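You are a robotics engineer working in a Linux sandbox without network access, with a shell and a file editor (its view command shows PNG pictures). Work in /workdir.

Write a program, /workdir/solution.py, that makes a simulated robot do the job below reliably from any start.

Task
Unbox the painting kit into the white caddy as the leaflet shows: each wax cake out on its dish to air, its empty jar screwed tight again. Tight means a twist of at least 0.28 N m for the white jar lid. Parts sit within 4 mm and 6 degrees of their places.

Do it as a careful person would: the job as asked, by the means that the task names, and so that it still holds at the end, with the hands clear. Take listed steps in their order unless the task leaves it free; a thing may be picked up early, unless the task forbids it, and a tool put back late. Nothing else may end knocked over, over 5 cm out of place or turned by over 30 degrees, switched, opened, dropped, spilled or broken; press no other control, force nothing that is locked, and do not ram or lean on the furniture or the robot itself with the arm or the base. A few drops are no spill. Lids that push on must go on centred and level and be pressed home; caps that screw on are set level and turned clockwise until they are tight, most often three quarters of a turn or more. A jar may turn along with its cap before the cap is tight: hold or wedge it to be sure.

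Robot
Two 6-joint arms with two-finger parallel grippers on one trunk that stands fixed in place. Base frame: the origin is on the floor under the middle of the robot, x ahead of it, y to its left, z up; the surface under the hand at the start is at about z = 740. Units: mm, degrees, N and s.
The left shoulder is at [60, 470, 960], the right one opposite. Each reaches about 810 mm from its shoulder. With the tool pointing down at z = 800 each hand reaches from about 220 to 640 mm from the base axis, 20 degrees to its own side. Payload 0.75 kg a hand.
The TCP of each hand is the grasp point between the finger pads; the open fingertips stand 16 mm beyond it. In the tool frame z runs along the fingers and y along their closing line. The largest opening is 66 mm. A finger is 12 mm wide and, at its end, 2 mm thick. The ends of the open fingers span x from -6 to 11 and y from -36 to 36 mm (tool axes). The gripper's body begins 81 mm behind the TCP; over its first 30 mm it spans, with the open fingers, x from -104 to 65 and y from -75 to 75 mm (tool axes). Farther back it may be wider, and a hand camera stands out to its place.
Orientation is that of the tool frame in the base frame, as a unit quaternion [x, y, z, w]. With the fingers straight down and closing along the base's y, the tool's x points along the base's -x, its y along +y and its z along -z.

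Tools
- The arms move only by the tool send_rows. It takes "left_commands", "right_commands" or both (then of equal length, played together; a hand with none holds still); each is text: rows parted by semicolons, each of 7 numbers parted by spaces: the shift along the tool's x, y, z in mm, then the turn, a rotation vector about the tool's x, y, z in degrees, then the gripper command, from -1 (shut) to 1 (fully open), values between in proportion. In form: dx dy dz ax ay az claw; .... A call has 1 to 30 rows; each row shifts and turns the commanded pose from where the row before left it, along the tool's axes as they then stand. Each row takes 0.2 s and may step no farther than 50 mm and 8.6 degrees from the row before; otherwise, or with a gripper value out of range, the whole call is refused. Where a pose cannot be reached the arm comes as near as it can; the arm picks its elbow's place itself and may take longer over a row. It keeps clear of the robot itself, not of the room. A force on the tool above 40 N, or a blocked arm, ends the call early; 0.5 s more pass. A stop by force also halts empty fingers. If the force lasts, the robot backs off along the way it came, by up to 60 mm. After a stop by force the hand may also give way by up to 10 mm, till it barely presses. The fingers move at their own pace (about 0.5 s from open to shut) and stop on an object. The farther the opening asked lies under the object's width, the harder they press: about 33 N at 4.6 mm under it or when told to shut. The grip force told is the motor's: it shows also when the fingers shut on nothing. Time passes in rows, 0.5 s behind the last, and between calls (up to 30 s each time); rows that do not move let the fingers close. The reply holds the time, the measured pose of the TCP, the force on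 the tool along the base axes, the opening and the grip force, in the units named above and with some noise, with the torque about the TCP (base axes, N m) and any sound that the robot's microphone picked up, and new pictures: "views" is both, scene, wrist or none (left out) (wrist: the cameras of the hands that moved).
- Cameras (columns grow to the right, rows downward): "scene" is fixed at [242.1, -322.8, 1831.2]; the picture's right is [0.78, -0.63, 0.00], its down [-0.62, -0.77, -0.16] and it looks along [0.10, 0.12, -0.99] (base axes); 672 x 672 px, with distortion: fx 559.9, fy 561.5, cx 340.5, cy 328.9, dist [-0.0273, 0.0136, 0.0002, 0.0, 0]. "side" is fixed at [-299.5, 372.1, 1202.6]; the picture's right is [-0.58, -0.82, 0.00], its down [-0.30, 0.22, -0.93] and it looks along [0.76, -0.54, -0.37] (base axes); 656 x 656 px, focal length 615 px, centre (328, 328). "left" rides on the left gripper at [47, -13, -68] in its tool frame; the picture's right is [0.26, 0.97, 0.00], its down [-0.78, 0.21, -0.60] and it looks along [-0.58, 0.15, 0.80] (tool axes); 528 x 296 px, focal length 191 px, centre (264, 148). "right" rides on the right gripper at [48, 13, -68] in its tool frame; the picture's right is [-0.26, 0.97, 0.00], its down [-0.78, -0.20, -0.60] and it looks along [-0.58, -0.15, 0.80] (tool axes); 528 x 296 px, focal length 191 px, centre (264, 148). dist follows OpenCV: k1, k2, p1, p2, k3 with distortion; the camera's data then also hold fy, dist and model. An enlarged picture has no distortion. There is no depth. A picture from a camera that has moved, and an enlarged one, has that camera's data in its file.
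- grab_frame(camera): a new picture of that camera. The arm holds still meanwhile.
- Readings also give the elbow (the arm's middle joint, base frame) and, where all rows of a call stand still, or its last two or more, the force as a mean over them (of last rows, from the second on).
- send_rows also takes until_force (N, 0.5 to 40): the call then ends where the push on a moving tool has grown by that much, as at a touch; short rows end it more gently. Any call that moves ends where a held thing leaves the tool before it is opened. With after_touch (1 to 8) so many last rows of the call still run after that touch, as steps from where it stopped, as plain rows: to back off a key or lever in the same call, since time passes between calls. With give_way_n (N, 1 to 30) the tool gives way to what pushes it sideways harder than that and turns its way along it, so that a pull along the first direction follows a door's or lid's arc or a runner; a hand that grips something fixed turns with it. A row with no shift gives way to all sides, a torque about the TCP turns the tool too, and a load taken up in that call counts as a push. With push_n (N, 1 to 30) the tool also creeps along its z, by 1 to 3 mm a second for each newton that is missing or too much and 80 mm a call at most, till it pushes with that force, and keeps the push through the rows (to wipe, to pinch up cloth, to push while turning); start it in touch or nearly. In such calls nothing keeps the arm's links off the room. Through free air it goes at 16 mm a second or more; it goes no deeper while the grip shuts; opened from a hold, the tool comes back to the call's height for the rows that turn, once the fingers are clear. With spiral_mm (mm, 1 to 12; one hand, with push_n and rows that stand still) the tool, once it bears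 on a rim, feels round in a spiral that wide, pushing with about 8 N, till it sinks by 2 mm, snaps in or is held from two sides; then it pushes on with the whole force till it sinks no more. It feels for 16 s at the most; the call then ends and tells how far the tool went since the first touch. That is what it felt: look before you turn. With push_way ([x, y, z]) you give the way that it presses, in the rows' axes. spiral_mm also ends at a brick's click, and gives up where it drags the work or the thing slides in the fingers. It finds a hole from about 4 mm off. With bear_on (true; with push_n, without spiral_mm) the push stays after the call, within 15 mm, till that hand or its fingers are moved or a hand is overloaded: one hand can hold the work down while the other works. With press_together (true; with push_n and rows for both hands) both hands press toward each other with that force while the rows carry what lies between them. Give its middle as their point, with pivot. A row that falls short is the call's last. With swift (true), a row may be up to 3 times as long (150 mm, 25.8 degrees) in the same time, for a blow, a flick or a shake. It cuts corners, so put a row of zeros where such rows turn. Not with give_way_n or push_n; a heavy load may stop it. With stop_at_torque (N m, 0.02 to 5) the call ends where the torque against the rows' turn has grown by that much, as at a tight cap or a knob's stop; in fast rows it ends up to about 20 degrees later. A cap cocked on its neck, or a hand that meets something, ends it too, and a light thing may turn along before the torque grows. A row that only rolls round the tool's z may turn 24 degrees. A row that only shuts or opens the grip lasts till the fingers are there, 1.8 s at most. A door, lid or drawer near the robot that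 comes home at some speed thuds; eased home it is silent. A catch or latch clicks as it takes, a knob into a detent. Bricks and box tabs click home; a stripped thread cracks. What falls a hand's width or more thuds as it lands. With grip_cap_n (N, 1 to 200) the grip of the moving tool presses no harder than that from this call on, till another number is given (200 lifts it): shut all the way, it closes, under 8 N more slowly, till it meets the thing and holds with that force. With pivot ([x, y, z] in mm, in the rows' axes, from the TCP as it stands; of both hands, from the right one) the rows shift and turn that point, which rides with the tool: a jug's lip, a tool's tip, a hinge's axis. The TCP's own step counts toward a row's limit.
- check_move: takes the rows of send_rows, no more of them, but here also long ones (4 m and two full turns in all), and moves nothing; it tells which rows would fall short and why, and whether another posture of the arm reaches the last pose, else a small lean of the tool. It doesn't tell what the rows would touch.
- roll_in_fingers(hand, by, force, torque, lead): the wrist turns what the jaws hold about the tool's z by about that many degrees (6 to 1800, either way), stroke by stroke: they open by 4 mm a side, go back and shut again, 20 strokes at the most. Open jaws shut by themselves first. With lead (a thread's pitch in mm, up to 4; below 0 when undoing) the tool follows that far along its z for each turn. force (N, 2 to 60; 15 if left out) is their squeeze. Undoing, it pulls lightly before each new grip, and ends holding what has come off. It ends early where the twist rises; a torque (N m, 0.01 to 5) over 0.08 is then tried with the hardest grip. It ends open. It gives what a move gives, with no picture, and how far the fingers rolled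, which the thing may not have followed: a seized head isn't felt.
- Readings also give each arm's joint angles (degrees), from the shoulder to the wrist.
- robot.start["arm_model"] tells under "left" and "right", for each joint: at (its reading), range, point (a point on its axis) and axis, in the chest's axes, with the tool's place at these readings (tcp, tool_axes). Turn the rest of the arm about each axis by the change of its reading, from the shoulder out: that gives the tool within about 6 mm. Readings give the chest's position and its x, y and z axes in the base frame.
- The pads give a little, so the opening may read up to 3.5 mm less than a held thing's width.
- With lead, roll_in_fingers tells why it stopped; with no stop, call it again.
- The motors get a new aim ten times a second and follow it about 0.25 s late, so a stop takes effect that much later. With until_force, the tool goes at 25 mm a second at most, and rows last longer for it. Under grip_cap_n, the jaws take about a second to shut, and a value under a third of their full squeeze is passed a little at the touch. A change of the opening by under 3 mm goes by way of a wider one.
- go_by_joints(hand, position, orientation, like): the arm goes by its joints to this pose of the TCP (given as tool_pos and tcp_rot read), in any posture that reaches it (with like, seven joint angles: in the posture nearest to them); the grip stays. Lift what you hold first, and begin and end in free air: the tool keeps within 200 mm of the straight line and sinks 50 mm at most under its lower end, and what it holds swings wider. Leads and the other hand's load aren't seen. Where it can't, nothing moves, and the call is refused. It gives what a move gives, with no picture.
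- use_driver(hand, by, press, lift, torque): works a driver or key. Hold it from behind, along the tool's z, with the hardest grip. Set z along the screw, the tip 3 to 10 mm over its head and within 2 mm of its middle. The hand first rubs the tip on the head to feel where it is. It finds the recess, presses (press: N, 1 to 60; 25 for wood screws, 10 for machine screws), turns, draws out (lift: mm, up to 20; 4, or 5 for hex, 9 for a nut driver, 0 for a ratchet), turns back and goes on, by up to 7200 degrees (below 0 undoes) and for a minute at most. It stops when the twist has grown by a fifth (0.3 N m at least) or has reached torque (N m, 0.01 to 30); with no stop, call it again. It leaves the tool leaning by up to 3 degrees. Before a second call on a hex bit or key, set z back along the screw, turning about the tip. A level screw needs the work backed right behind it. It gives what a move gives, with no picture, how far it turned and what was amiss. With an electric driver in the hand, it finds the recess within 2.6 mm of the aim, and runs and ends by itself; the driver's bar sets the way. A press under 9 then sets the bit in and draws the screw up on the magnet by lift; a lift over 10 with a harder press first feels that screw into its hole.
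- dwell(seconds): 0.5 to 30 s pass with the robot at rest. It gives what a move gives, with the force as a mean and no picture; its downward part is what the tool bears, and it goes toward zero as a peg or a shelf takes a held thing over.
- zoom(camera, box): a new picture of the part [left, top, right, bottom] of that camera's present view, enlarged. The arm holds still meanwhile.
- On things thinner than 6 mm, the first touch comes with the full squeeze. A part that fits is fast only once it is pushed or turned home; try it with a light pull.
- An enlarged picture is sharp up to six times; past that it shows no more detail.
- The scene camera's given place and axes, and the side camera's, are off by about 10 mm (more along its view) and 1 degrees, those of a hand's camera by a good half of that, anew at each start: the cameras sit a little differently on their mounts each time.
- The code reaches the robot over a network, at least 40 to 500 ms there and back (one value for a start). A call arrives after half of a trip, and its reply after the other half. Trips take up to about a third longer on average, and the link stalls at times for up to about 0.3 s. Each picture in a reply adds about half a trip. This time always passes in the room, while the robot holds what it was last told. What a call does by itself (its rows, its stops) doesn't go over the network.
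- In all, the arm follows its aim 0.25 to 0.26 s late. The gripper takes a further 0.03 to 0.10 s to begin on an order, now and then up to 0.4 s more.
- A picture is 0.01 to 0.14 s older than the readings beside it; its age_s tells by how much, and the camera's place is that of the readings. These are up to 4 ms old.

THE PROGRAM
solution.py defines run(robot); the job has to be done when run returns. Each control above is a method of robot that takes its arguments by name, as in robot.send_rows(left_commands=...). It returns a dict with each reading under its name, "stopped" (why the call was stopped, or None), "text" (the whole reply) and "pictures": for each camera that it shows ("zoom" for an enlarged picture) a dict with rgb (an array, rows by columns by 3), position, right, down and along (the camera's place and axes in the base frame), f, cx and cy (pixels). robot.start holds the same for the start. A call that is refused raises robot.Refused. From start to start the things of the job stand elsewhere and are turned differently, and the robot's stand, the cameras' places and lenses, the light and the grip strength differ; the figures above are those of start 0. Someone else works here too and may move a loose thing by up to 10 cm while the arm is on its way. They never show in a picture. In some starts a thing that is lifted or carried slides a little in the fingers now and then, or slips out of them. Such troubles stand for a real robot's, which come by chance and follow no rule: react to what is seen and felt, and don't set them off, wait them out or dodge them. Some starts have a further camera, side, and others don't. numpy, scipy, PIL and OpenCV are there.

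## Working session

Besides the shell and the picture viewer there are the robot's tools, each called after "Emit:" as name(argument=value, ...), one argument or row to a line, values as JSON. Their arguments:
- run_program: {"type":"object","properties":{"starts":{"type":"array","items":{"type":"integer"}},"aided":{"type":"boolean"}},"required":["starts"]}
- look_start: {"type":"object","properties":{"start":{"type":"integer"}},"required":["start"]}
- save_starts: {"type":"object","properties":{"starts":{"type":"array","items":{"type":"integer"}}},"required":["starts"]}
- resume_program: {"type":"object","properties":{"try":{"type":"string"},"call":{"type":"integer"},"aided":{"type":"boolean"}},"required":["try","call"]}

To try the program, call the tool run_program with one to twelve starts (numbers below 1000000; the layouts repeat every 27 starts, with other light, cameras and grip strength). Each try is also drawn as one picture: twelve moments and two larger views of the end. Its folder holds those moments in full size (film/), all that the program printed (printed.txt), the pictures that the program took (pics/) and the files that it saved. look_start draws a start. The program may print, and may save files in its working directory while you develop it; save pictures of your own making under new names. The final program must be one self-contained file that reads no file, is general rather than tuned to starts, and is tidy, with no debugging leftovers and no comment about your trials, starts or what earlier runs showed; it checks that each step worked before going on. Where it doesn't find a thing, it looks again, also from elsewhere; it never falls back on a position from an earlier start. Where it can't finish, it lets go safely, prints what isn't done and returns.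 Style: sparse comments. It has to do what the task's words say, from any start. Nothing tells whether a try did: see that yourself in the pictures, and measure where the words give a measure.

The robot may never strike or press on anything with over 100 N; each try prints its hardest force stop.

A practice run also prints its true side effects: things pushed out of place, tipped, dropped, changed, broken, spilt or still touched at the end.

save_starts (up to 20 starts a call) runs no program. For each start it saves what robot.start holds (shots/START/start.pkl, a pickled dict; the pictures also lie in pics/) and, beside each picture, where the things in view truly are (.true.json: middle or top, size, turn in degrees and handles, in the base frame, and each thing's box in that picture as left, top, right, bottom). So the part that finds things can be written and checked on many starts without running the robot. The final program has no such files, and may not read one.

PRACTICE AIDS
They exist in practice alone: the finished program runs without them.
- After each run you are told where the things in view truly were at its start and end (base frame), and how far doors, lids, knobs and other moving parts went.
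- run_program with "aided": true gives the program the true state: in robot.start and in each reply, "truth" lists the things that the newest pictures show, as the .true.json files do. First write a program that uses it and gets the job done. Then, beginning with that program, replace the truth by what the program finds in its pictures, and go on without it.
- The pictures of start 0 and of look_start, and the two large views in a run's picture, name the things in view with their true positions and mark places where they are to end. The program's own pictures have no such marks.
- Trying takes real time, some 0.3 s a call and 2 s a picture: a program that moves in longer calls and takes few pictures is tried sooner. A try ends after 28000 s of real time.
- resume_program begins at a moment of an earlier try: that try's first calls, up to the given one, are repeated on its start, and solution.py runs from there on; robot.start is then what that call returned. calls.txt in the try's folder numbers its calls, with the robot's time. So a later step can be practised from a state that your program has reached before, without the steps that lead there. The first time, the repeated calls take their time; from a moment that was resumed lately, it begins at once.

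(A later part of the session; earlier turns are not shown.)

```bash
cd /workdir && cat src/a_geom.py src/g_things.py
```

```text
import contextlib
import functools
import itertools

import cv2
import numpy as np
from scipy import ndimage
from scipy.optimize import lsq_linear
from scipy.spatial.transform import Rotation

X, Y, Z = np.eye(3)
NEVER = 1e6
DOWN = np.diag([-1.0, 1.0, -1.0])
SIDE = {"left": 1.0, "right": -1.0}


class Trouble(Exception):
    """A step did not work out."""


def vec(*a):
    return np.array(a, float)


def norm(v):
    return float(np.linalg.norm(v))


def unit(v):
    v = np.asarray(v, float)
    return v / (np.linalg.norm(v, axis=-1, keepdims=True) + 1e-12)


def rot(v):
    """Rotation matrix of a rotation vector in degrees."""
    return cv2.Rodrigues(np.radians(np.asarray(v, float)))[0]


def rotvec(R):
    return np.degrees(Rotation.from_matrix(R).as_rotvec())


def angle(a, b):
    return float(np.degrees(np.arccos(np.clip(unit(a) @ unit(b), -1, 1))))


def swing(a, b):
    """The least rotation that takes direction a to direction b."""
    axis = np.cross(unit(a), unit(b))
    return rot(unit(axis if norm(axis) > 1e-9 else across(a)[0]) * angle(a, b))


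def across(a):
    u = unit(np.cross(a, X if abs(unit(a)[0]) < 0.8 else Y))
    return u, np.cross(unit(a), u)


def wrap(deg, period=360.0):
    return (deg + period / 2) % period - period / 2


def heading(v):
    return float(np.degrees(np.arctan2(v[1], v[0])))


def flat(deg):
    return vec(np.cos(np.radians(deg)), np.sin(np.radians(deg)), 0)


class Pose:
    def __init__(self, p=(0, 0, 0), R=None):
        self.p = np.array(p, float)
        self.R = np.eye(3) if R is None else np.array(R, float)

    def __mul__(self, other):
        return Pose(self.p + self.R @ other.p, self.R @ other.R)

    def __call__(self, points):
        return np.asarray(points, float) @ self.R.T + self.p

    def inv(self):
        return Pose(-self.R.T @ self.p, self.R.T)

    def shifted(self, d):
        return Pose(self.p + d, self.R)

    def nudged(self, x):
        """Shifted by x[:3] and turned in place by x[3:], both along the outer frame's axes."""
        return Pose(self.p + x[:3], rot(x[3:6]) @ self.R)

    def minus(self, other):
        return np.r_[self.p - other.p, rotvec(self.R @ other.R.T)]

    def toward(self, other, t):
        return self.nudged(other.minus(self) * t)


def planar(x, y, turn):
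    return Pose((x, y, 0), rot(Z * turn))


class Solids:
    """Boxes and cylinders, by centre, axes and half sizes; a cylinder lies along its own z."""

    def __init__(self, centre=(), axes=(), half=(), is_round=()):
        self.centre, self.half = np.reshape(centre, (-1, 3)), np.reshape(half, (-1, 3))
        self.axes, self.is_round = np.reshape(axes, (-1, 3, 3)), np.array(is_round, bool)

    def __add__(self, other):
        return Solids(*(np.concatenate([getattr(s, k) for s in (self, other)]) for k in ("centre", "axes", "half", "is_round")))

    def __getitem__(self, k):
        return Solids(self.centre[k], self.axes[k], self.half[k], self.is_round[k])

    def moved(self, pose):
        return Solids(pose(self.centre), pose.R @ self.axes, self.half, self.is_round)

    def local(self, points):
        return (np.asarray(points, float)[None] - self.centre[:, None]) @ self.axes

    def distances(self, points):
        """Signed distance from each solid to each point."""
        d = np.abs(self.local(points))
        d[self.is_round, :, 0] = np.hypot(d[self.is_round, :, 0], d[self.is_round, :, 1])
        d[self.is_round, :, 1] = -1e3
        d -= self.half[:, None]
        return np.sqrt((np.maximum(d, 0) ** 2).sum(2)) + np.minimum(d.max(2), 0)

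    def distance(self, points):
        return self.distances(points).min(0, initial=1e3)

    def near(self, point, reach):
        return self[self.distances([point])[:, 0] < reach]

    def top(self, points, grow=0.0):
        """The height of the highest upright solid under or over each point."""
        d = np.abs(self.local(points)[..., :2]) - self.half[:, None, :2]
        return np.where((d < grow).all(2), (self.centre[:, 2] + self.half[:, 2])[:, None], 0).max(0)

    def skin(self, gap):
        """Points on the surfaces, about so far apart."""
        parts = []
        for centre, axes, half, is_round in zip(self.centre, self.axes, self.half, self.is_round):
            grid = np.stack(np.meshgrid(*[np.linspace(-1, 1, int(2 * h / gap) + 2) for h in half]), -1).reshape(-1, 3)
            grid = grid[np.abs(grid).max(1) > 0.999]
            if is_round:
                grid[:, :2] = unit(grid[:, :2]) * np.abs(grid[:, :2]).max(1, keepdims=True)
            parts.append(grid * half @ axes.T + centre)
        return np.vstack(parts)

    def hides(self, points, eye, slack=0.7):
        p = self.local(points)
        d = self.local([eye]) - p
        d[np.abs(d) < 1e-9] = 1e-9
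        half = np.maximum(self.half * np.where(self.is_round[:, None], (0.85, 0.85, 1), 1) - slack, 0.1)[:, None]
        a, b = (-half - p) / d, (half - p) / d
        enter, leave = np.minimum(a, b).max(2), np.maximum(a, b).min(2)
        return ((leave > np.maximum(enter, 0)) & (enter < 1)).any(0)


def box(x, y, z):
    spans = np.array([x, y, z], float)
    return Solids(spans.mean(1), np.eye(3), np.abs(spans[:, 1] - spans[:, 0]) / 2, [False])


def cylinder(radius, low, high):
    return Solids(Z * (low + high) / 2, np.eye(3), (radius, radius, (high - low) / 2), [True])


def open_box(hx, hy, wall, low, floor, high):
    x, y = (-hx, hx), (-hy, hy)
    walls = [box((s * hx, s * (hx - wall)), y, (low, high)) + box(x, (s * hy, s * (hy - wall)), (low, high)) for s in (1, -1)]
    return sum(walls, box(x, y, (low, floor)))


# ---------------------------------------------------------------- the parts of the kit
# A part's frame starts in its middle, with z up as the part is to stand in the caddy.

BACKGROUND = vec(195, 188, 172)
BEADS = {"pink": vec(125, 45, 70), "blue": vec(40, 48, 80)}
SMOKE, STEEL = vec(135, 130, 118), vec(110, 110, 105)
PLASTIC_HUE = {"pink": (26.0, 15.0), "blue": (113.0, 20.0)}
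TWEEZERS_SHAPE = ((-60, 2.1, 1.2), (-38, 4.1, 2.5), (-25, 5, 2.5), (10, 5, 2.2), (57, 4.5, 1.5))


def flanks(radii, low, high, eye, inner, outer, count):
    """The two outlines of a cone or cylinder that stands along z."""
    half = np.degrees(np.arccos(min(radii[0] / max(norm(eye[:2]), 1e-6), 1)))
    normals = [flat(heading(eye) + s * half) for s in (1, -1)]
    e = join([segment(n * radii[0] + Z * low, n * radii[1] + Z * high, n, inner, outer, count) for n in normals])
    return e if half > 20 else e[:0]


def rounded(e, eye, radius):
    """Moves points from a square edge to where it shows once it is rounded."""
    graze = unit(np.cross(e.t, eye - e.p))
    graze *= np.sign((graze * e.n).sum(1, keepdims=True))
    e.p = e.p + radius * (np.where(e.tag[:, None] == CREASE, e.n, graze) - np.sqrt(2) * e.n)
    return e


def rim(radius, z, way, eye, inner, outer, count, bevel=0.4, crease=False):
    """What shows of the edge round a cylinder's top (way 1) or bottom (way -1)."""
    e = circle(Z * z, radius, inner, outer, count)
    flank, face = (unit(eye - e.p) * e.n).sum(1) > 0.1, (eye[2] - z) * way > 0
    e.n = unit(e.n + way * Z)
    e.step[flank & face], e.tag[flank & face] = 0, CREASE
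    return rounded(e[(flank != face) | (flank & face & crease)], eye, bevel)


def rough(e):
    e.tag[:] = ROUGH
    return e


def filling(radius, heights):
    return np.array([flat(a) * radius + Z * z for z in heights for a in (0, 90, 180, 270)])


class Grip:
    """The tool's pose on a part: leaning by tilt, its fingertips so far beyond a point that lies between them."""

    def __init__(self, point, tilt, beyond, width, cost=0.0, turn=0.0):
        R = about_z(turn) @ about_y(tilt) @ DOWN
        self.pose, self.width, self.cost, self.tilt = Pose(point - R @ (PAD_X, 0, TIP - beyond), R), width, cost, abs(tilt)


def either_way(*tilts):
    return sorted({s * t for t in tilts for s in (1, -1)}, key=abs)


def down_to(drop, tilt):
    """How far leaning fingertips reach when their lower corner is to be so far under a point."""
    return (drop - 5 * abs(np.sin(np.radians(tilt)))) / np.cos(np.radians(tilt))


class Thing:
    period, yaw, squeeze, fall = 0.0, 0.0, 30, 0.3
    leans, props, lying = (0.0,), (), ()
    hue, tolerance, least = 0.0, 15.0, 0.17

    def __init__(self, colour=None):
        self.colour, self.name = colour, " ".join(filter(None, (colour, self.noun)))
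        self.pose, self.level, self.placed, self.surprises, self.doubted = None, True, False, 0, False

    def tint(self, red, blue, light, shade):
        """How much each pixel looks like this part, if shadows may darken it by shade."""
        off = np.abs(wrap(np.degrees(np.arctan2(blue + 0.03, red)) - self.hue))
        return np.clip(2 - off / self.tolerance, 0, 1) * np.clip(np.hypot(red, blue + 0.03) / self.least * 2 - 1, 0, 1)

    def body(self, pose=None):
        return self.solids.moved(pose or self.pose)

    def goals(self, site):
        return [site.poses["caddy"] * Pose(mouth + Z * (self.half - self.sink), about_z(self.yaw)) for mouth in self.mouths]

    def stances(self):
        """Orientations in which it can rest, each with whether that is on a level surface."""
        for lean in self.leans + self.props:
            span = self.period if lean % 180 == 0 else 360.0
            sweep = np.radians(span) * self.solids.half.max() * (abs(np.sin(np.radians(lean))) if lean % 180 else 1)
            for turn in np.linspace(0, span, int(max(sweep, 2 * span / 360 * self.half * np.pi * (lean == 90)) / 4.2) + 1, endpoint=False):
                yield about_z(turn) @ about_y(lean), lean in self.leans

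    def depth(self, R):
        """How far its lowest point lies under its middle."""
        s, down = self.solids, -R[2]
        reach = np.abs(down @ s.axes) * s.half
        reach[s.is_round, :2] = (np.hypot(*reach[s.is_round, :2].T) / 2)[:, None]
        return float((s.centre @ down + reach.sum(1)).max())


class Cake(Thing):
    noun, half, sink, play, squeeze, fall = "wax cake", 5.0, 4.0, 1.5, 5, 2.4
    grips = [Grip(Z * 2.5, t, down_to(4.8, t), 29, (t / 22) ** 2) for t in (0, 12, -12, 24, -24, 34)]
    solids, core = cylinder(14.5, -5, 5), np.vstack([filling(12, (2,)), filling(9, (0,)) @ about_z(45)])

    def __init__(self, colour):
        super().__init__(colour)
        self.hue, self.mouths = {"pink": 5.0, "blue": 137.0}[colour], [DISH[colour]]

    def outline(self, eye):
        c = WAX[self.colour]
        up = np.sign(eye[2])
        return join([flanks((14.5, 14.5), -4, 4, eye, c, HUE, 2), rim(14.5, 5 * up, up, eye, c, HUE, 36, 1.0, True),
                     rough(rim(14.4, -5 * up, -up, eye, 0.6 * c, BACKGROUND, 28, 1.0))])


class Jar(Thing):
    noun, half, sink, play, mouths = "jar", 15.5, 8.0, 0.7, WELLS
    grips = [Grip(Z * 9.5, t, 7, 43, (t / 30) ** 2) for t in either_way(0, 12, 24, 32, 40, 46, 52, 58)]
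    grips += [Grip(Z * 9.5, t, 7, 43, 6) for t in either_way(70, 82, 94, 106, 118)]
    grips += [Grip(Z * -7, t, 6, 38, 8) for t in either_way(132, 144)]
    leans, props, lying = (0.0, 82.5, 180.0), (20.0,), (82.5,)
    tight = False
    solids, core = cylinder(21.5, 3.5, 15.5) + cylinder(19, -15.5, 3.5), np.vstack([filling(14, (13,)), filling(6, (11,))])

    def tint(self, red, blue, light, shade):
        return np.clip(2 - np.hypot(red - 0.01, blue + 0.05) / 0.11, 0, 1) * np.clip((light + shade - 4.2) / 0.3, 0, 1)

    def outline(self, eye):
        lid = join([flanks((21.3, 21.3), 4, 15, eye, WHITE, None, 3), rim(21.5, 15.5, 1, eye, WHITE, None, 44, crease=True),
                    rim(21.3, 3.5, -1, eye, WHITE, None, 36, crease=True)])
        glass = flanks((19, 19), -15, 3, eye, SMOKE, BACKGROUND, 5) + rim(19.3, -15.5, -1, eye, SMOKE, BACKGROUND, 32)
        return lid + rough(glass)[~cylinder(25, 3.5, 15.5).hides(glass.p, eye, 0)]


class Tray(Thing):
    noun, half, sink, play, mouths, period, yaw, squeeze = "lilac tray", 8.0, 5.0, 0.8, BEDS, 180.0, 90.0, 20
    grips = [Grip(vec(x, 0, 4), t, down_to(5.5, t), 48, (t / 30) ** 2 + (x / 14) ** 2) for t in (0, 15, -15, 30, -30) for x in (0, 20, -20)]
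    grips += [Grip(vec(0, y, 4), t, down_to(5.5, t), 2.4, 8 + (t / 30) ** 2) for t in (0, 25, -25) for y in (22.8, -22.8)]
    hue, tolerance, least = 58.0, 14.0, 0.15
    solids, core = open_box(44, 24, 2.4, -8, -4, 8), np.mgrid[-36:37:18, -15:16:15, 0:1].reshape(3, -1).T

    def tint(self, red, blue, light, shade):
        return super().tint(red, blue, light, shade) * np.clip((light + shade - 4.3) / 0.3, 0, 1)

    def outline(self, eye):
        parts = []
        for out, along, reach, half in sides((44, 24)):
            def line(inset, z, n, inner, outer, tag=0, gap=4.0):
                middle, ends = out * (reach - inset) + Z * z, along * (half - 2)
                return segment(middle - ends, middle + ends, unit(n), inner, outer, int(2 * half / gap), tag)

            if unit(eye - out * reach) @ out > 0.15:
                parts += [rounded(line(0, 8, out + Z, LILAC, 0.75 * LILAC, CREASE), eye, 0.6),
                          rounded(line(0, -8, out - Z, 0.6 * LILAC, BACKGROUND, ROUGH), eye, 2.0)]
            else:
                parts += [rounded(line(0, 8, out + Z, LILAC, HUE), eye, 0.6), line(1.8, 7.8, out + Z, 0.65 * LILAC, LILAC, gap=8.0)]
        return join(parts)


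class Tube(Thing):
    noun, half, sink, play = "tube", 27.0, 25.0, 0.8
    grips = [Grip(Z * 20, t, 7, 25, (t / 35) ** 2 + (0 < t < 50) + 2 * (20 < t < 50)) for t in either_way(0, 12, 24, 32, 40, 46, 52, 60)]
    grips += [Grip(Z * 0, t, 6, 24, 6) for t in either_way(70, 82, 94, 106, 118, 130)]
    grips += [Grip(Z * -16, t, 7, 24, 8) for t in either_way(132, 144)]
    leans, props, lying = (0.0, 90.0, 180.0), (72.0, 102.0), (90.0,)
    solids, core = cylinder(12.5, -27, 27), np.vstack([filling(9, (24, 21)), filling(5, (22,)), filling(4, (-8,))])

    def __init__(self, colour):
        super().__init__(colour)
        (self.hue, self.tolerance), self.mouths = PLASTIC_HUE[colour], [TUBE_HOLE[colour]]

    def outline(self, eye):
        c, b = PLASTIC[self.colour], BEADS[self.colour]
        cap = join([flanks((12.4, 12.4), 16, 27, eye, c, HUE, 4), rim(12.5, 27, 1, eye, c, HUE, 32, 0.8, True),
                    rim(12.3, 16.4, -1, eye, c, None, 20)[:None if eye[2] > 16 else 0]])
        beads = flanks((11, 11), -25, 12, eye, b, BACKGROUND, 9) + rim(11, -25.5, -1, eye, b, BACKGROUND, 16)
        return cap + rough(beads)[~cylinder(14.5, 16, 27).hides(beads.p, eye, 0)]


class Pen(Thing):
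    noun, half, sink, play = "pen", 60.0, 44.0, 1.5
    grips = [Grip(Z * z, t, 7, 10, (t < 0) * 4 + ((abs(t) - 45) / 14) ** 2 + 1.5 * (z > 4))
             for z in (4, 12) for t in either_way(45, 52, 60, 68)]
    grips += [Grip(Z * 6, t, down_to(4, 90 - abs(t)), 10, 8) for t in either_way(60, 68, 80, 92, 104, 116)]
    leans = (90.0,)
    solids = cylinder(6.4, -46, -7.5) + cylinder(5.5, -7.5, 60) + cylinder(3, -53, -46) + cylinder(1.2, -60, -53)
    core = filling(1.5, (-48, 0, 14, 28, 42, 54))

    def __init__(self, colour):
        super().__init__(colour)
        (self.hue, self.tolerance), self.mouths = PLASTIC_HUE[colour], [PEN_HOLE[colour]]

    def outline(self, eye):
        c = PLASTIC[self.colour]
        e = join([flanks((4.8, 4.8), -6, 58, eye, c, HUE, 16), flanks((1.8, 5), -53, -46, eye, c, HUE, 3),
                  flanks((6.1, 6.1), -42, -10, eye, WHITE, None, 7), rim(4.7, 59.6, 1, eye, c, HUE, 14, 1.0),
                  rim(6.1, -45, -1, eye, WHITE, None, 16)[:None if eye[2] > 0 else 0]])
        for z, way in ((-7.2, -1), (-44.3, 1)):
            joint = circle(Z * z, 5.1, c, WHITE, 18)
            joint = joint[(unit(eye - joint.p) * joint.n).sum(1) > (0.12 if (eye[2] - z) * way < 0 else 0.55)]
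            joint.n[:] = way * Z
            e = e + joint
        return e


class Tweezers(Thing):
    noun, half, sink, play, mouths, period = "tweezers", 60.0, 44.0, 0.9, [SLOT], 180.0
    grips = [Grip(Z * 8, t, 7, 10, (t < 0) * 4 + ((abs(t) - 45) / 14) ** 2) for t in either_way(45, 52, 60, 68)]
    grips += [Grip(Z * -5, t, down_to(2, 90 - abs(t)), 10, 8) for t in either_way(60, 68, 80, 92, 104, 116)]
    leans = (90.0,)
    solids = box((-2.5, 2.5), (-5, 5), (-38, 60)) + box((-2, 2), (-3.2, 3.2), (-60, -38))
    core = filling(1.0, (-32, -15, 0, 15, 30, 45, 55))

    def tint(self, red, blue, light, shade):
        return np.clip(2 - np.hypot(red - 0.01, blue + 0.05) / 0.08, 0, 1) * np.clip((5.15 - light) / 0.15, 0, 1)

    def outline(self, eye):
        face, parts = np.sign(eye[0]), []
        for s in (1, -1):
            for (z0, y0, x0), (z1, y1, x1), count in zip(TWEEZERS_SHAPE, TWEEZERS_SHAPE[1:], (6, 3, 8, 10)):
                side = -face if s * eye[1] > 5 else face
                parts.append(segment((side * x0, s * y0, z0), (side * x1, s * y1, z1), s * Y, STEEL, None, count))
        end = -face if eye[2] > 60 else face
        return join(parts + [segment((face * 2.5, -4, -38), (face * 2.5, 4, -38), -Z, STEEL, WHITE, 8),
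                             segment((1.5 * end, -2.5, 60), (1.5 * end, 2.5, 60), Z, STEEL, None, 4)])
```

```bash
cd /workdir && cat src/i_plan.py
```

```text
# ---------------------------------------------------------------- choosing an arm, a grip and a way

STAND = box((-300, 165), (-600, 600), (0, 835))  # in the base frame
WALL = box((-900, 900), (-900, -600), (0, 2000))  # in the work frame
WRIST_ROOM = 64.0
FINGER_STEPS = 0, 2.5, 5, 8, 11, 15, 19, 24, 29, 35, 42, 50, 58, 66
FINGER_POINTS = 18 * len(FINGER_STEPS)
CAMERA_SIGHT = vec(-0.58, 0, 0.81)
DETOURS = (0, 0), (4, 0), (8, 0), (14, 0), (22, 0), (32, 0), (8, 14), (15, 28), (24, 42)


def hand_body(side):
    body = box((-33, 25), (-75, 75), (-110, -81)) + box((42, 68), (-13 * side - 12, -13 * side + 12), (-96, -68))
    return body + box((-35, 35), (-40, 40), (-200, -110)) + box((-23, 23), (-21, 21), (-16, 16)).moved(Pose((-83.5, 0, -130), about_y(-25)))


@functools.lru_cache(maxsize=None)
def hand_shape(side, width):
    """Points on the hand, and the room that each is to be given."""
    points = []
    for s in (1, -1):
        for back in FINGER_STEPS:
            near_in, near_out, far_in, far_out = finger_section(s, width, back)
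            points += [np.linspace(near_in, far_in, 4), np.linspace(near_out, far_out, 5)]
    points = np.vstack(points + [hand_body(side).skin(14)])
    return points, np.clip(0.1 * (4 - points[:, 2]), 0, 7)


def hand_solids(arm):
    """An arm's hand and what it holds, as something to keep away from."""
    solids = hand_body(arm.side) + box((-20, 22), (-56, 56), (-81, -20)) + box((-12, 14), (-38, 38), (-20, TIP))
    return (solids + arm.load.body(arm.hold) if arm.load else solids).moved(arm.pose)


def aligned(thing, pose, grip, tool):
    """The tool's pose for this grip on a part at this pose, spun to lie nearest to the given tool."""
    spin = heading(pose.R.T @ tool.R[:, 1]) - heading(grip.R[:, 1])
    if thing.period:
        spin = thing.period * round(spin / thing.period)
    return pose * Pose(R=about_z(spin)) * grip


def way_in(tool):
    """Upward, in the plane of the fingers."""
    return unit(Z - tool.R[:, 1] * tool.R[2, 1])


class Stop:
    """A tool pose at which a part is taken or left, with the opening of the fingers there."""

    def __init__(self, tool, q, opening, cost):
        self.tool, self.q, self.opening, self.cost = tool, q, opening, cost


class Transfer:
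    def __init__(self, thing, arm, grip, pick, goal, drop, final):
        self.thing, self.arm, self.grip, self.pick, self.goal, self.drop, self.final = thing, arm, grip, pick, goal, drop, final
        self.cost = grip.cost + pick.cost + drop.cost


class Planner:
    def __init__(self, rig, things):
        self.rig, self.things, self.foreign = rig, things, None

    def bodies(self, *without):
        return sum((t.body() for t in self.things if t.pose is not None and t not in without), Solids())

    def furniture(self):
        return WALL + STAND.moved(self.rig.from_base)

    def obstacles(self, *without):
        return self.bodies(*without) + self.rig.site.solids() + self.furniture()

    def wrist_room(self, tool):
        return self.furniture().distance([tool(-HAND * Z)])[0]

    def intrusion(self, points):
        """How deep points reach into the room over unknown things that stand round the board."""
        cells = (points[:, :2] + FIELD) / FOREIGN_CELL
        depth = ndimage.map_coordinates(self.foreign, cells.T, order=1, mode="nearest") + 12
        return float(np.minimum(depth, TABLE + 150 - points[:, 2]).max(initial=0))

    def posture_cost(self, q, tool):
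        if q is None or (q < Q_LOW + 7).any() or (q > Q_HIGH - 7).any() or q[2] < 38 or abs(q[4]) < 14 or abs(q[3]) > 120:
            return NEVER
        sight, room = angle(tool.R @ CAMERA_SIGHT, -Z), self.wrist_room(tool) - WRIST_ROOM
        strain = vec(70 - q[2], 32 - abs(q[4]), abs(q[5]) - 145, abs(q[3]) - 20, sight - 25, 20 - room) / (16, 9, 12, 50, 22, 10)
        return float((np.maximum(strain, 0) ** 2).sum()) + (q[4] < 0) if room > 0 else NEVER

    def room_cost(self, arm, thing, pose, tool, width, obstacles):
        """The best opening of the fingers at this pose, and the cost of how narrow things are there."""
        obstacles, best = obstacles.near(tool((0, 0, -70)), 190), (NEVER, OPEN)
        for spare, extra in ((12, 0), (8, 0.6), (5, 2.5)):
            opening = min(width + spare, OPEN)
            points, room = hand_shape(arm.side, opening)
            closing = [hand_shape(arm.side, width + more)[0][:FINGER_POINTS] for more in range(0, spare, 4)]
            swept, rooms = tool(np.vstack([points] + closing)), np.r_[room, np.tile(room[:FINGER_POINTS], len(closing))]
            gaps = [(obstacles.distance(swept + way_in(tool) * h) - rooms).min() for h in (0, 3, 12, 28)]
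            own = (thing.body(pose).distance(tool(points) + way_in(tool) * h) - 0.3 * room for h in (0, 12))
            if min(gaps) > 0.3 and all(gap.min() > 0.5 for gap in own):
                best = min(best, (extra + 0.5 * max(5 - min(gaps[1:]), 0) ** 2 + 0.5 * self.intrusion(swept), opening))
            if not -4 < min(gaps) < 2.5:
                break
        hidden = obstacles.hides([pose.p + Z * thing.depth(pose.R)], tool((47, 0, -68)) + 30 * Z)[0]
        return best[0] + 6 * hidden, best[1]

    def stop(self, arm, thing, pose, grip, obstacles, limit=NEVER):
        """The best way for an arm to have this grip on a part at this pose, or None."""
        if not thing.period:
            pose = Pose(pose.p, about_z(heading(pose.R[:, 2])) @ about_y(angle(pose.R[:, 2], Z)))
        tools = [pose * Pose(R=about_z(spin)) * grip.pose for spin in np.arange(0, 360, thing.period or 10)]
        tools = [t for t in tools if t.R[2, 2] < -0.3 and abs(t.R[2, 1]) < 0.42]
        joints = [arm.joints_for(t, exact=False) for t in tools]
        costs = [self.posture_cost(q, t) + 12 * t.R[2, 1] ** 2 for q, t in zip(joints, tools)]
        best = None
        for k in np.argsort(costs):
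            if costs[k] >= limit:
                break
            over = tools[k].shifted(way_in(tools[k]) * max(hover_height(thing, pose, tools[k]), thing.sink + 24))
            if self.posture_cost(arm.joints_for(over, joints[k], False), over) < NEVER:
                cost, opening = self.room_cost(arm, thing, pose, tools[k], grip.width, obstacles)
                if costs[k] + cost < limit:
                    limit, best = costs[k] + cost, Stop(tools[k], joints[k], opening, costs[k] + cost)
        return best

    def picks(self, thing, pose, obstacles):
        found = [(arm, grip, self.stop(arm, thing, pose, grip, obstacles, 60)) for arm in self.rig.arms.values() for grip in thing.grips]
        return [f for f in found if f[2]]

    def best(self, thing, picks, goals, obstacles, final, drops):
        """The cheapest transfer by one of these picks to one of these poses; drops keeps what has been worked out."""
        best = None
        for arm, grip, pick in sorted(picks, key=lambda p: p[1].cost + p[2].cost):
            for goal in goals:
                if best is None or grip.cost + pick.cost < best.cost:
                    if (arm, grip, goal) not in drops:
                        drops[arm, grip, goal] = self.stop(arm, thing, goal.shifted(Z * thing.fall * final), grip, obstacles, 60)
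                    drop = drops[arm, grip, goal]
                    if drop and (best is None or grip.cost + pick.cost + drop.cost < best.cost):
                        best = Transfer(thing, arm, grip, pick, goal, drop, final)
        return best

    def free_spots(self, thing, obstacles, lean, in_cartons, room=14):
        """Poses at which a part can be set down with room round it; a lying part turns its top end to a shoulder."""
        site, poses = self.rig.site, []
        spots = [site.poses["caddy"]((-137, y, BOARD)) for y in range(-120, 121, 30)]
        if in_cartons:
            spots += [site.poses[side + " carton"]((x, y, FLOOR)) for side in SIDE for x in (-85, -30, 25, 80) for y in (-55, 0, 55)]
        for p in spots:
            turns = [heading(self.rig.from_base(shoulder(s)) - p) for s in (1, -1)] if lean else {0.0, thing.yaw}
            turns = [*turns, 90, -90] if thing.half > 50 else turns
            poses += [Pose(p + Z * thing.depth(R), R) for R in (about_z(turn) @ about_y(lean) for turn in turns)]
        return [p for p in poses if self.room_round(thing, p, obstacles) > room]

    def room_round(self, thing, pose, obstacles):
        tall = obstacles[obstacles.centre[:, 2] + obstacles.half.min(1) > FLOOR + 1]
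        return tall.distance(pose(thing.solids.skin(8))).min()

    def lift_way(self, thing, obstacles):
        """The direction in which a part comes up most freely, and how deep it would still cut into something."""
        skin, near = thing.pose(thing.solids.skin(5)), obstacles.near(thing.pose.p, thing.half + 70)
        start = min(near.distance(skin).min(), 0)
        ways = [Z] + [unit(Z + slope * flat(a)) for slope in (0.4, 0.9) for a in range(0, 360, 45)]
        cuts = [max(start - min(near.distance(skin + h * way).min() for h in (3, 6, 10, 16, 24)), 0) for way in ways]
        k = int(np.argmin([max(c, 0.4) + 2 * (1 - w[2]) for c, w in zip(cuts, ways)]))
        return ways[k], cuts[k]

    def free_goals(self, thing):
        others = [t for t in self.things if t is not thing and t.pose is not None]
        skin = thing.solids.skin(6)
        return [g for g in thing.goals(self.rig.site)
                if all(t.body().distance(g(skin) + h * Z).min() > 0 for t in others for h in (0, 12, 30))]

    def toward_goal(self, thing, obstacles):
        """The next transfer that takes a part to its place: straight there, or to where another grip can take over."""
        goals, drops = self.free_goals(thing), {}
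        if not goals or self.lift_way(thing, obstacles)[1] > 1.5:
            return None
        picks = self.picks(thing, thing.pose, obstacles)
        best = self.best(thing, picks, goals, obstacles, True, drops)
        cost = best.cost if best else NEVER
        enough = 11
        for lean, in_cartons in [(lean, far) for lean in thing.leans[:1] + thing.lying for far in (False, True)]:
            for spot in self.free_spots(thing, obstacles, lean, in_cartons) if picks and cost > enough else ():
                first = self.best(thing, picks, [spot], obstacles, False, drops)
                if first and first.cost + 7 < cost and norm(spot.minus(thing.pose)) > 25:
                    second = self.best(thing, self.picks(thing, spot, obstacles), goals, obstacles, True, drops)
                    if second and first.cost + second.cost + 6 < cost:
                        best, cost = first, first.cost + second.cost + 6
            enough = 30
        if best:
            best.total = cost
        return best

    def aside(self, thing, clear_of):
        """A transfer that takes a part out of the way of a point."""
        obstacles = self.obstacles(thing)
        if self.lift_way(thing, obstacles)[1] > 2.5:
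            return None
        picks = self.picks(thing, thing.pose, obstacles)
        spots = [s for s in self.free_spots(thing, obstacles, thing.leans[0], True) if norm(s.p - clear_of) > 90]
        return self.best(thing, picks, spots, obstacles, False, {})

    def next_transfer(self, thing):
        best = self.toward_goal(thing, self.obstacles(thing))
        if best and best.total < 30:
            return best
        points = [thing.pose.p] + [g.p for g in thing.goals(self.rig.site)]
        loose = [(t.body().distance(points).min(), k) for k, t in enumerate(self.things) if t is not thing and t.pose and not t.placed]
        for gap, k in sorted(loose):
            if gap < thing.solids.half[:, :2].max() + 22:
                move = self.aside(self.things[k], thing.pose.p)
                if move and (best is None or move.cost + 12 < best.total):
                    return move
        return best

    def nudge(self, cake):
        """The arm, the first pose and the stroke with which shut fingertips slide a hemmed-in cake into the open."""
        obstacles = self.obstacles(cake).near(cake.pose.p, 260)
        skin, crowd = cake.pose(cake.solids.skin(4)) + Z, obstacles + cake.body()
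        ways = [a for a in range(0, 360, 15) if obstacles.distance(skin + 12 * flat(a)).min() > 0]
        ways = [a for a in ways if any(stop.cost < 12 for _, _, stop in self.picks(cake, cake.pose.shifted(10 * flat(a)), obstacles))]
        best = NEVER, None
        for arm, bearing, gap, tilt, turn in itertools.product(self.rig.arms.values(), range(0, 360, 6), (19, 20, 21), (0, 15, -15), (90, -90)):
            way = min(ways, key=lambda a: abs(wrap(bearing + 180 - a)), default=bearing)
            off, tool = wrap(bearing + 180 - way), Pose(cake.pose.p) * Grip(gap * flat(bearing), tilt, down_to(-1, tilt), 0, turn=bearing + turn).pose
            if abs(off) < 75:
                points, room = hand_shape(arm.side, 0)
                stroke, points = flat(way + off / 3) * (gap - 6 + 11 * (off / 70) ** 2), tool(points)
                clear = min((solids.distance(points + shift) - room).min()
                            for solids, shift in ((crowd, 0), (crowd, 4 * Z), (crowd, 25 * Z), (obstacles, stroke / 2), (obstacles, stroke)))
                cost = self.posture_cost(arm.joints_for(tool, exact=False), tool) + (off / 40) ** 2 + 3 * max(3 - clear, 0) ** 2
                if clear > 0.8 and cost < best[0]:
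                    best = cost, (arm, tool, stroke)
        return best[1]

    def route(self, arm, goal):
        """Joint angles from where the arm is to the goal, raised and drawn in on the way as far as it takes to keep clear."""
        points = hand_shape(arm.side, round(max(arm.width, arm.opening)))[0][::5]
        if arm.load:
            points = np.vstack([points, arm.hold(arm.load.solids.skin(12))])
        obstacles, best = self.obstacles(arm.load), (NEVER, None)
        other = next(hand_solids(other) for other in self.rig.arms.values() if other is not arm)
        for lift, fold in DETOURS:
            swerve = max(lift, fold)
            count = int(np.abs((goal - arm.q) / (4.5, 4.5, 5, 7, 7, 7)).max() * 1.15 + swerve / 2) + 3
            share, edge = np.linspace(0, 1, count + 1), min(swerve / 2.5 / count, 0.4) + 1e-9
            path = arm.q + np.outer(smooth((share - 0.6 * edge) / (1 - 1.2 * edge)), goal - arm.q)
            path[:, 1:3] += np.outer(smooth(np.minimum(share, 1 - share) / edge), (-lift, fold))
            tools = [arm.true_pose(q) for q in path]
            clouds = np.array([t(points) for t in tools])
            gaps = vec(*[min(obstacles.near(t.p, 260).distance(c).min(), 30 - self.intrusion(c), other.distance(c).min() - 15)
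                         for t, c in zip(tools, clouds)])
            wanted = np.minimum(*[gaps[k] + 0.3 * np.linalg.norm(clouds - clouds[k], axis=2).max(1) for k in (0, -1)]).clip(None, 28)
            lack = (wanted - gaps).max() if path[:, 1].min() > Q_LOW[1] + 2 and (not fold or path[:, 2].max() < Q_HIGH[2] - 2) else NEVER
            if lack < best[0] - 1:
                best = lack, path[1:]
            if lack < 4:
                break
        return list(best[1])


def smooth(share):
    t = np.clip(share, 0, 1)
    return 0.3 * t + 0.7 * (3 - 2 * t) * t * t


def hover_height(thing, pose, tool):
    """How far over a grip the fingertips are well clear of the part."""
    return float(max(pose.p[2] + thing.depth(-pose.R) - tool((PAD_X, 0, TIP))[2], 6) + 24)
```

```bash
cd /workdir && cat src/k_handling.py
```

```text
# ---------------------------------------------------------------- picking up and setting down

class Replan(Trouble):
    """Things are not quite as the plan took them to be."""


def parked(arm):
    return inverse(arm.side, Pose((50, 200 * arm.side, 980), about_z(-90 * arm.side) @ DOWN))


def joint_line(arm, goal):
    return [arm.q + (goal - arm.q) * share for share in eased(np.abs(goal - arm.q).max() / 5)]


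class Handler:
    def __init__(self, rig, stock):
        self.rig, self.stock, self.planner, self.active = rig, stock, stock.planner, None

    def travel(self, arm, q):
        if q is None:
            raise Trouble("the %s arm cannot reach that far" % arm.name)
        path = self.planner.route(arm, q)
        straight = [k for k, p in enumerate(path[:-1]) if abs(p[4]) < 9]
        first, last = (straight[0], straight[-1] + 1) if straight else (len(path), len(path))
        legs = ((arm.follow, path[:first]), (lambda rest: arm.jump(rest[0]) or arm.follow(rest[:1]), path[last:]),
                (arm.follow, path[last + 1:]))
        if not all(go(leg) for go, leg in legs if leg):
            raise Trouble("the %s arm was stopped on its way" % arm.name)

    def park(self):
        if self.active:
            self.travel(self.active, parked(self.active))
            self.active = None

    def use(self, arm):
        if self.active is not arm:
            self.park()
            self.active = arm
        for attempt in range(3):
            if arm.known:
                return
            self.calibrate(arm, attempt)
        if not arm.known:
            raise Trouble("the %s hand's camera does not show the caddy" % arm.name)

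    def make_known(self, arm):
        if not arm.known:
            self.use(arm)

    def within_reach(self, arm, tool):
        """Joint angles for a tool pose, drawn toward the shoulder as far as need be."""
        inward = unit((self.rig.from_base(shoulder(arm.side)) - tool.p) * (1, 1, 0))
        return next(q for q in (arm.joints_for(tool.shifted(15 * k * inward)) for k in range(30)) if q is not None and q[2] > 45)

    def calibrate(self, arm, attempt):
        s = arm.side
        self.travel(arm, self.within_reach(arm, Pose((-70 + 20 * attempt, (60 + 25 * attempt) * s, 960), about_z(-30 * s) @ DOWN)))
        views = []
        for opening in (40, OPEN):
            arm.grip(opening)
            views.append((arm.picture((144, 70, 384, 204)), arm.width))
        if not arm.learn_mount(views):
            return
        view = self.stock.look(arm)
        if view.fixed:
            arm.gain = arm.gain * self.rig.site.colour_gain([view])
            self.travel(arm, self.within_reach(arm, Pose((-110, 120 * s, 890), about_z(-80 * s) @ about_y(10) @ DOWN)))
            self.stock.look(arm)

    def peer(self, arm, point):
        """A close view of a point, from the side of the arm's shoulder."""
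        self.use(arm)
        arm.opening = OPEN
        R = about_z(heading(self.rig.from_base(shoulder(arm.side)) - point)) @ about_y(26) @ DOWN
        self.travel(arm, self.within_reach(arm, Pose(vec(*point[:2], 770) - R @ (-11, 0, 160), R)))
        return self.stock.look(arm)

    def nearer_arm(self, point):
        return min(self.rig.arms.values(), key=lambda arm: norm(self.rig.from_base(shoulder(arm.side)) - point))

    def inspect(self, thing):
        """Takes a close look at a part and at what lies next to it."""
        view = self.peer(self.nearer_arm(thing.pose.p), thing.pose.p)
        self.examine(thing, view, 100)
        self.stock.review_neighbours(thing, view)

    def sweep(self, thing):
        """Searches the table with the hands' cameras."""
        for y, x in itertools.product((340, 170, 0, -170, -340), (-110, 110)):
            point = vec(x, y, BOARD)
            finder = self.stock.finder(self.peer(self.nearer_arm(point), point), point)
            found = finder.find(thing, ZONE[np.linalg.norm(ZONE - point, axis=1) < 175], 6)
            if found and found[0].quality > 0.62:
                return self.stock.note(thing, found[0])

    def move(self, arm, target, step=12.0):
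        if not arm.move(target, step):
            raise Trouble("the %s hand was stopped" % arm.name)

    def holds(self, arm, width):
        return max(width - 4.5, 0.4 * width) < arm.width < width + 1.2

    def pick(self, move):
        arm, thing, grip, tool = move.arm, move.thing, move.grip, move.pick.tool
        self.use(arm)
        arm.opening = move.pick.opening
        planned = thing.pose
        self.travel(arm, arm.joints_for(tool.shifted(way_in(tool) * hover_height(thing, planned, tool)), move.pick.q))
        for stage in range(2):
            view = self.stock.look(arm)
            if stage == 0 or self.stock.recheck(thing, view).shown > 0.3:
                self.examine(thing, view, 100 if stage == 0 else 10)
            if stage == 0 and self.stock.is_home(thing):
                thing.placed = True
                raise Replan("the %s is in its place already" % thing.name)
            self.confirm(thing, planned)
            tool = aligned(thing, thing.pose, grip.pose, tool)
            if stage == 0:
                over = tool.shifted(way_in(tool) * (hover_height(thing, planned, tool) - 21))
                self.move(arm, over)
                arm.settle(over, (1.3, 3.0, 1.5), PAD_POINT, 3)
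                self.move(arm, tool, 5)
            arm.settle(tool, (2.0, 2.0, 2.0) if stage == 0 else (1.1, 1.0, 1.5), PAD_POINT, 3)
        arm.grip(0, thing.squeeze)
        if not self.holds(arm, grip.width):
            arm.grip(move.pick.opening)
            raise Trouble("the fingers missed the %s" % thing.name)
        arm.load, arm.hold = thing, centred(thing, arm.pose.inv() * thing.pose, grip)
        arm.held_width, arm.origin, thing.placed = arm.width, thing.pose if thing.level else None, False
        thing.surprises, thing.doubted = 0, False
        way = self.planner.lift_way(thing, self.planner.obstacles(thing))[0]
        self.move(arm, arm.pose.shifted(way * 30), 7)

    def nudge(self, cake):
        plan = self.planner.nudge(cake)
        if plan is None:
            raise Trouble("the fingers cannot get at the %s" % cake.name)
        (arm, tool, stroke), planned = plan, cake.pose
        self.use(arm)
        arm.opening = 0
        self.travel(arm, arm.joints_for(tool.shifted(30 * Z)))
        self.examine(cake, self.stock.look(arm), 100)
        self.confirm(cake, planned)
        tool = tool.shifted((cake.pose.p - planned.p) * (1, 1, 0))
        for height, within in ((9, (0.8, 2.0, 1.5)), (0, (1.5, 1.2, 2.0))):
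            self.move(arm, tool.shifted(height * Z), 5)
            arm.settle(tool.shifted(height * Z), within, (PAD_X, 0, TIP), 4)
        self.move(arm, tool.shifted(stroke), 2)
        self.move(arm, tool.shifted(0.8 * stroke + 30 * Z), 6)
        self.inspect(cake)

    def confirm(self, thing, planned):
        """Calls a pick off if the part is not as planned; every other large change is first checked from above."""
        change = departure(thing, planned)
        if change > 20:
            thing.doubted = not thing.doubted
            if thing.doubted:
                thing.pose = None
                raise Trouble("the %s has moved" % thing.name)
        if change > 3 + thing.surprises:
            thing.surprises += 1
            raise Replan("the %s is not where it was thought to be" % thing.name)

    def examine(self, thing, view, reach):
        sighting = self.stock.seek(thing, view, reach)
        if sighting.quality < 0.45:
            thing.pose = None
            raise Trouble("the %s is not to be seen" % thing.name)
        self.stock.note(thing, sighting)

    def still_holds(self, arm):
        return arm.width > arm.held_width - np.clip(0.25 * arm.held_width, 1.0, 8.0)

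    def check_hold(self, arm, margin=0.3):
        """Looks where the hand is, and how the part sits in it; a slide must fit better by the margin to be believed."""
        thing = arm.load
        view = self.stock.look(arm)
        if not self.still_holds(arm):
            raise Trouble("the %s slipped out of the fingers" % thing.name)
        tool, around = view.tool, self.planner.obstacles(thing)
        pose = tool * arm.hold
        axes, pad = np.kron(np.eye(2), tool.R), Pose(tool(PAD_POINT))

        def fit(start, shift, lean):
            lever = np.eye(6)
            lever[:3, 3:] = np.radians(np.cross(np.eye(3), start.p - pad.p)).T
            spread = lever @ axes * vec(shift, 0.2, shift, 0.6 * lean + 0.2, lean, 0.6 * lean + 0.2)
            return Sighting(thing, view, around, start, without_spin(thing, start.R, spread @ spread.T), 2.0 + shift)

        best = fit(pose, 0.5, 0.35)
        slides = ([pose.shifted(-h * way_in(tool)) for h in (2.5, 5, 7.5)], 0.7, 0.5, margin / 3), \
                 ([pad.nudged(np.r_[0, 0, 0, a * tool.R[:, 1]]) * pad.inv() * pose for a in (-10, -5, 0, 5, 10)], 0.7, 3, margin * 0.7), \
                 ([pose.nudged(axes @ vec(x, 0, z, 0, a, 0)) for x, z, a in SLIDES], 3, 4, margin)
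        for starts, shift, lean, need in slides:
            if best.share < 0.97 - need:
                other = max((fit(s, shift, lean) for s in starts), key=lambda s: s.evidence)
                if other.share > best.share + need and other.evidence > best.evidence * (1 + need) + 2:
                    best = other
        if best.share > 0.4:
            arm.hold = tool.inv() * best.pose
        self.last_hold = best
        return view

    def place(self, move):
        arm, thing, goal = move.arm, move.thing, move.goal
        sink = thing.sink if move.final else 0.0
        down = -goal.R[2] * thing.depth(goal.R)

        def tool_at(height):
            return aligned(thing, goal.shifted(Z * height), arm.hold.inv(), move.drop.tool)

        self.travel(arm, arm.joints_for(tool_at(sink + 24), move.drop.q))
        view = self.check_hold(arm)
        if move.final and not self.stock.caddy_stands(view):
            raise Trouble("the caddy is not where it was")
        def has_sunk():
            return (arm.pose * arm.hold)(down)[2] - goal(down)[2] < (0.4 * sink if move.final else 8)

        for attempt in range(4):
            self.move(arm, tool_at(sink + 7), 7)
            self.check_hold(arm, 0.12 if attempt else 0.3)
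            tips = min(tool_at(0)(finger_section(s, arm.width, 0))[:, 2].min() for s in (1, -1))
            last = max(0.3, goal(down)[2] + sink + 1.0 - tips)
            way_down = tool_at(last), arm.hold(down), sink - last, thing.play if move.final else 2.0
            done = arm.ease_in(*way_down) or has_sunk()
            if not done and sink > 4 and (attempt or thing.half < 50) and self.still_holds(arm):
                arm.feel_in(-Z)
                done = arm.ease_in(*way_down) or has_sunk()
            if not self.still_holds(arm):
                raise Trouble("the %s slipped out of the fingers" % thing.name)
            if done:
                break
            self.move(arm, tool_at(sink + 14), 7)
        else:
            raise Trouble("the %s does not go into its place" % thing.name)
        self.release(arm, move.drop.opening, goal)
        sighting = self.stock.seek(thing, self.stock.look(arm), 40)
        if sighting.quality > (0.6 if sink > 20 else 0.4):
            self.stock.note(thing, sighting)
        elif sink < 20:
            thing.pose = None
            raise Trouble("the %s is not where it was put" % thing.name)
        thing.placed = self.stock.is_home(thing)

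    def release(self, arm, opening, pose):
        thing = arm.load
        arm.grip(opening)
        arm.load, thing.pose, thing.level = None, aligned(thing, pose, Pose(), arm.pose * arm.hold), True
        self.move(arm, arm.pose.shifted(way_in(arm.pose) * hover_height(thing, pose, arm.pose)), 8)

    def report(self, trouble):
        print("Trying again:", trouble)

    @contextlib.contextmanager
    def regardless(self):
        try:
            yield
        except Trouble as trouble:
            self.report(trouble)

    def rise(self, arm, height):
        for step in (height, height / 3):
            try:
                return arm.move(arm.pose.shifted(way_in(arm.pose) * step), 8)
            except Trouble:
                continue

    def set_down(self, arm):
        """Puts what the hand holds back where it came from, or else on a free spot."""
        thing = arm.load
        obstacles, grip = self.planner.obstacles(thing), Grip(Z, 0, 0, arm.width + 1)
        grip.pose = arm.hold.inv()
        spots = [s for lean in thing.leans[:1] + thing.lying for s in self.planner.free_spots(thing, obstacles, lean, True)]
        if arm.origin and self.planner.room_round(thing, arm.origin, self.planner.bodies(thing)) > 5:
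            spots.append(arm.origin)
        stops = [(self.planner.stop(arm, thing, spot, grip, obstacles, 60), spot) for spot in spots]
        stops = [(stop.cost + 10 * (spot is not arm.origin), k, stop, spot) for k, (stop, spot) in enumerate(stops) if stop]
        if not stops:
            raise Trouble("there is no room to set the %s down" % thing.name)
        stop, spot = min(stops)[2:]
        self.place(Transfer(thing, arm, grip, stop, spot, stop, False))

    def back_off(self):
        """Leaves the working hand empty and clear of things."""
        arm = self.active
        for attempt in range(3):
            if arm is None or arm.load is None or not self.still_holds(arm):
                break
            with self.regardless():
                if arm.pose.p[2] < 850:
                    self.rise(arm, 30)
                return self.set_down(arm)
        if arm is not None:
            if arm.load is not None and self.still_holds(arm):
                self.lower_till_touch(arm)
            if arm.load is not None:
                arm.load.pose, arm.load = None, None
            if arm.opening < arm.width + 1:
                arm.grip(arm.width + 10)
            self.rise(arm, 35)

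    def lower_till_touch(self, arm):
        """Brings what the hand holds down on the board in front of the caddy."""
        part = arm.pose * arm.hold
        spot = self.rig.site.poses["caddy"]((-137, np.clip(part.p[1], -120, 120), max(part.p[2], 860)))
        with self.regardless():
            self.travel(arm, arm.joints_for(arm.pose.shifted(spot - part.p), arm.q))
        drop = (arm.pose * arm.hold)(arm.load.solids.skin(10))[:, 2].min() - BOARD
        with self.regardless():
            arm.move(arm.pose.shifted(-Z * drop), 5, free=False, until_force=6)

    def transfer(self, move):
        if isinstance(move.thing, Jar) and not move.thing.tight and move.grip.tilt < 60:
            return Screwing(self, move).run()
        self.pick(move)
        self.place(move)


PAD_POINT = (PAD_X, 0, TIP - 5)
SLIDES = [(x, z, a) for x, z in ((0, 0), (5, 0), (-5, 0), (0, 5), (0, -4)) for a in (0, 12, -12)]


def departure(thing, planned):
    """How far a part has shifted or turned from where the plan had it, in millimetres and degrees alike."""
    turn = angle(thing.pose.R[:, 0], planned.R[:, 0]) if thing.period else 0.0
    return max(norm(thing.pose.p - planned.p), 0.75 * angle(thing.pose.R[:, 2], planned.R[:, 2]), 0.75 * min(turn, 180 - turn))


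def centred(thing, hold, grip):
    """A part's pose in the tool frame once the fingers have squared it up."""
    meant = aligned(thing, Pose(), grip.pose, hold.inv()).inv()
    turn = swing(hold.R @ meant.R[1], Y)
    return Pose((hold.p[0], meant.p[1], hold.p[2]), turn @ hold.R)
```

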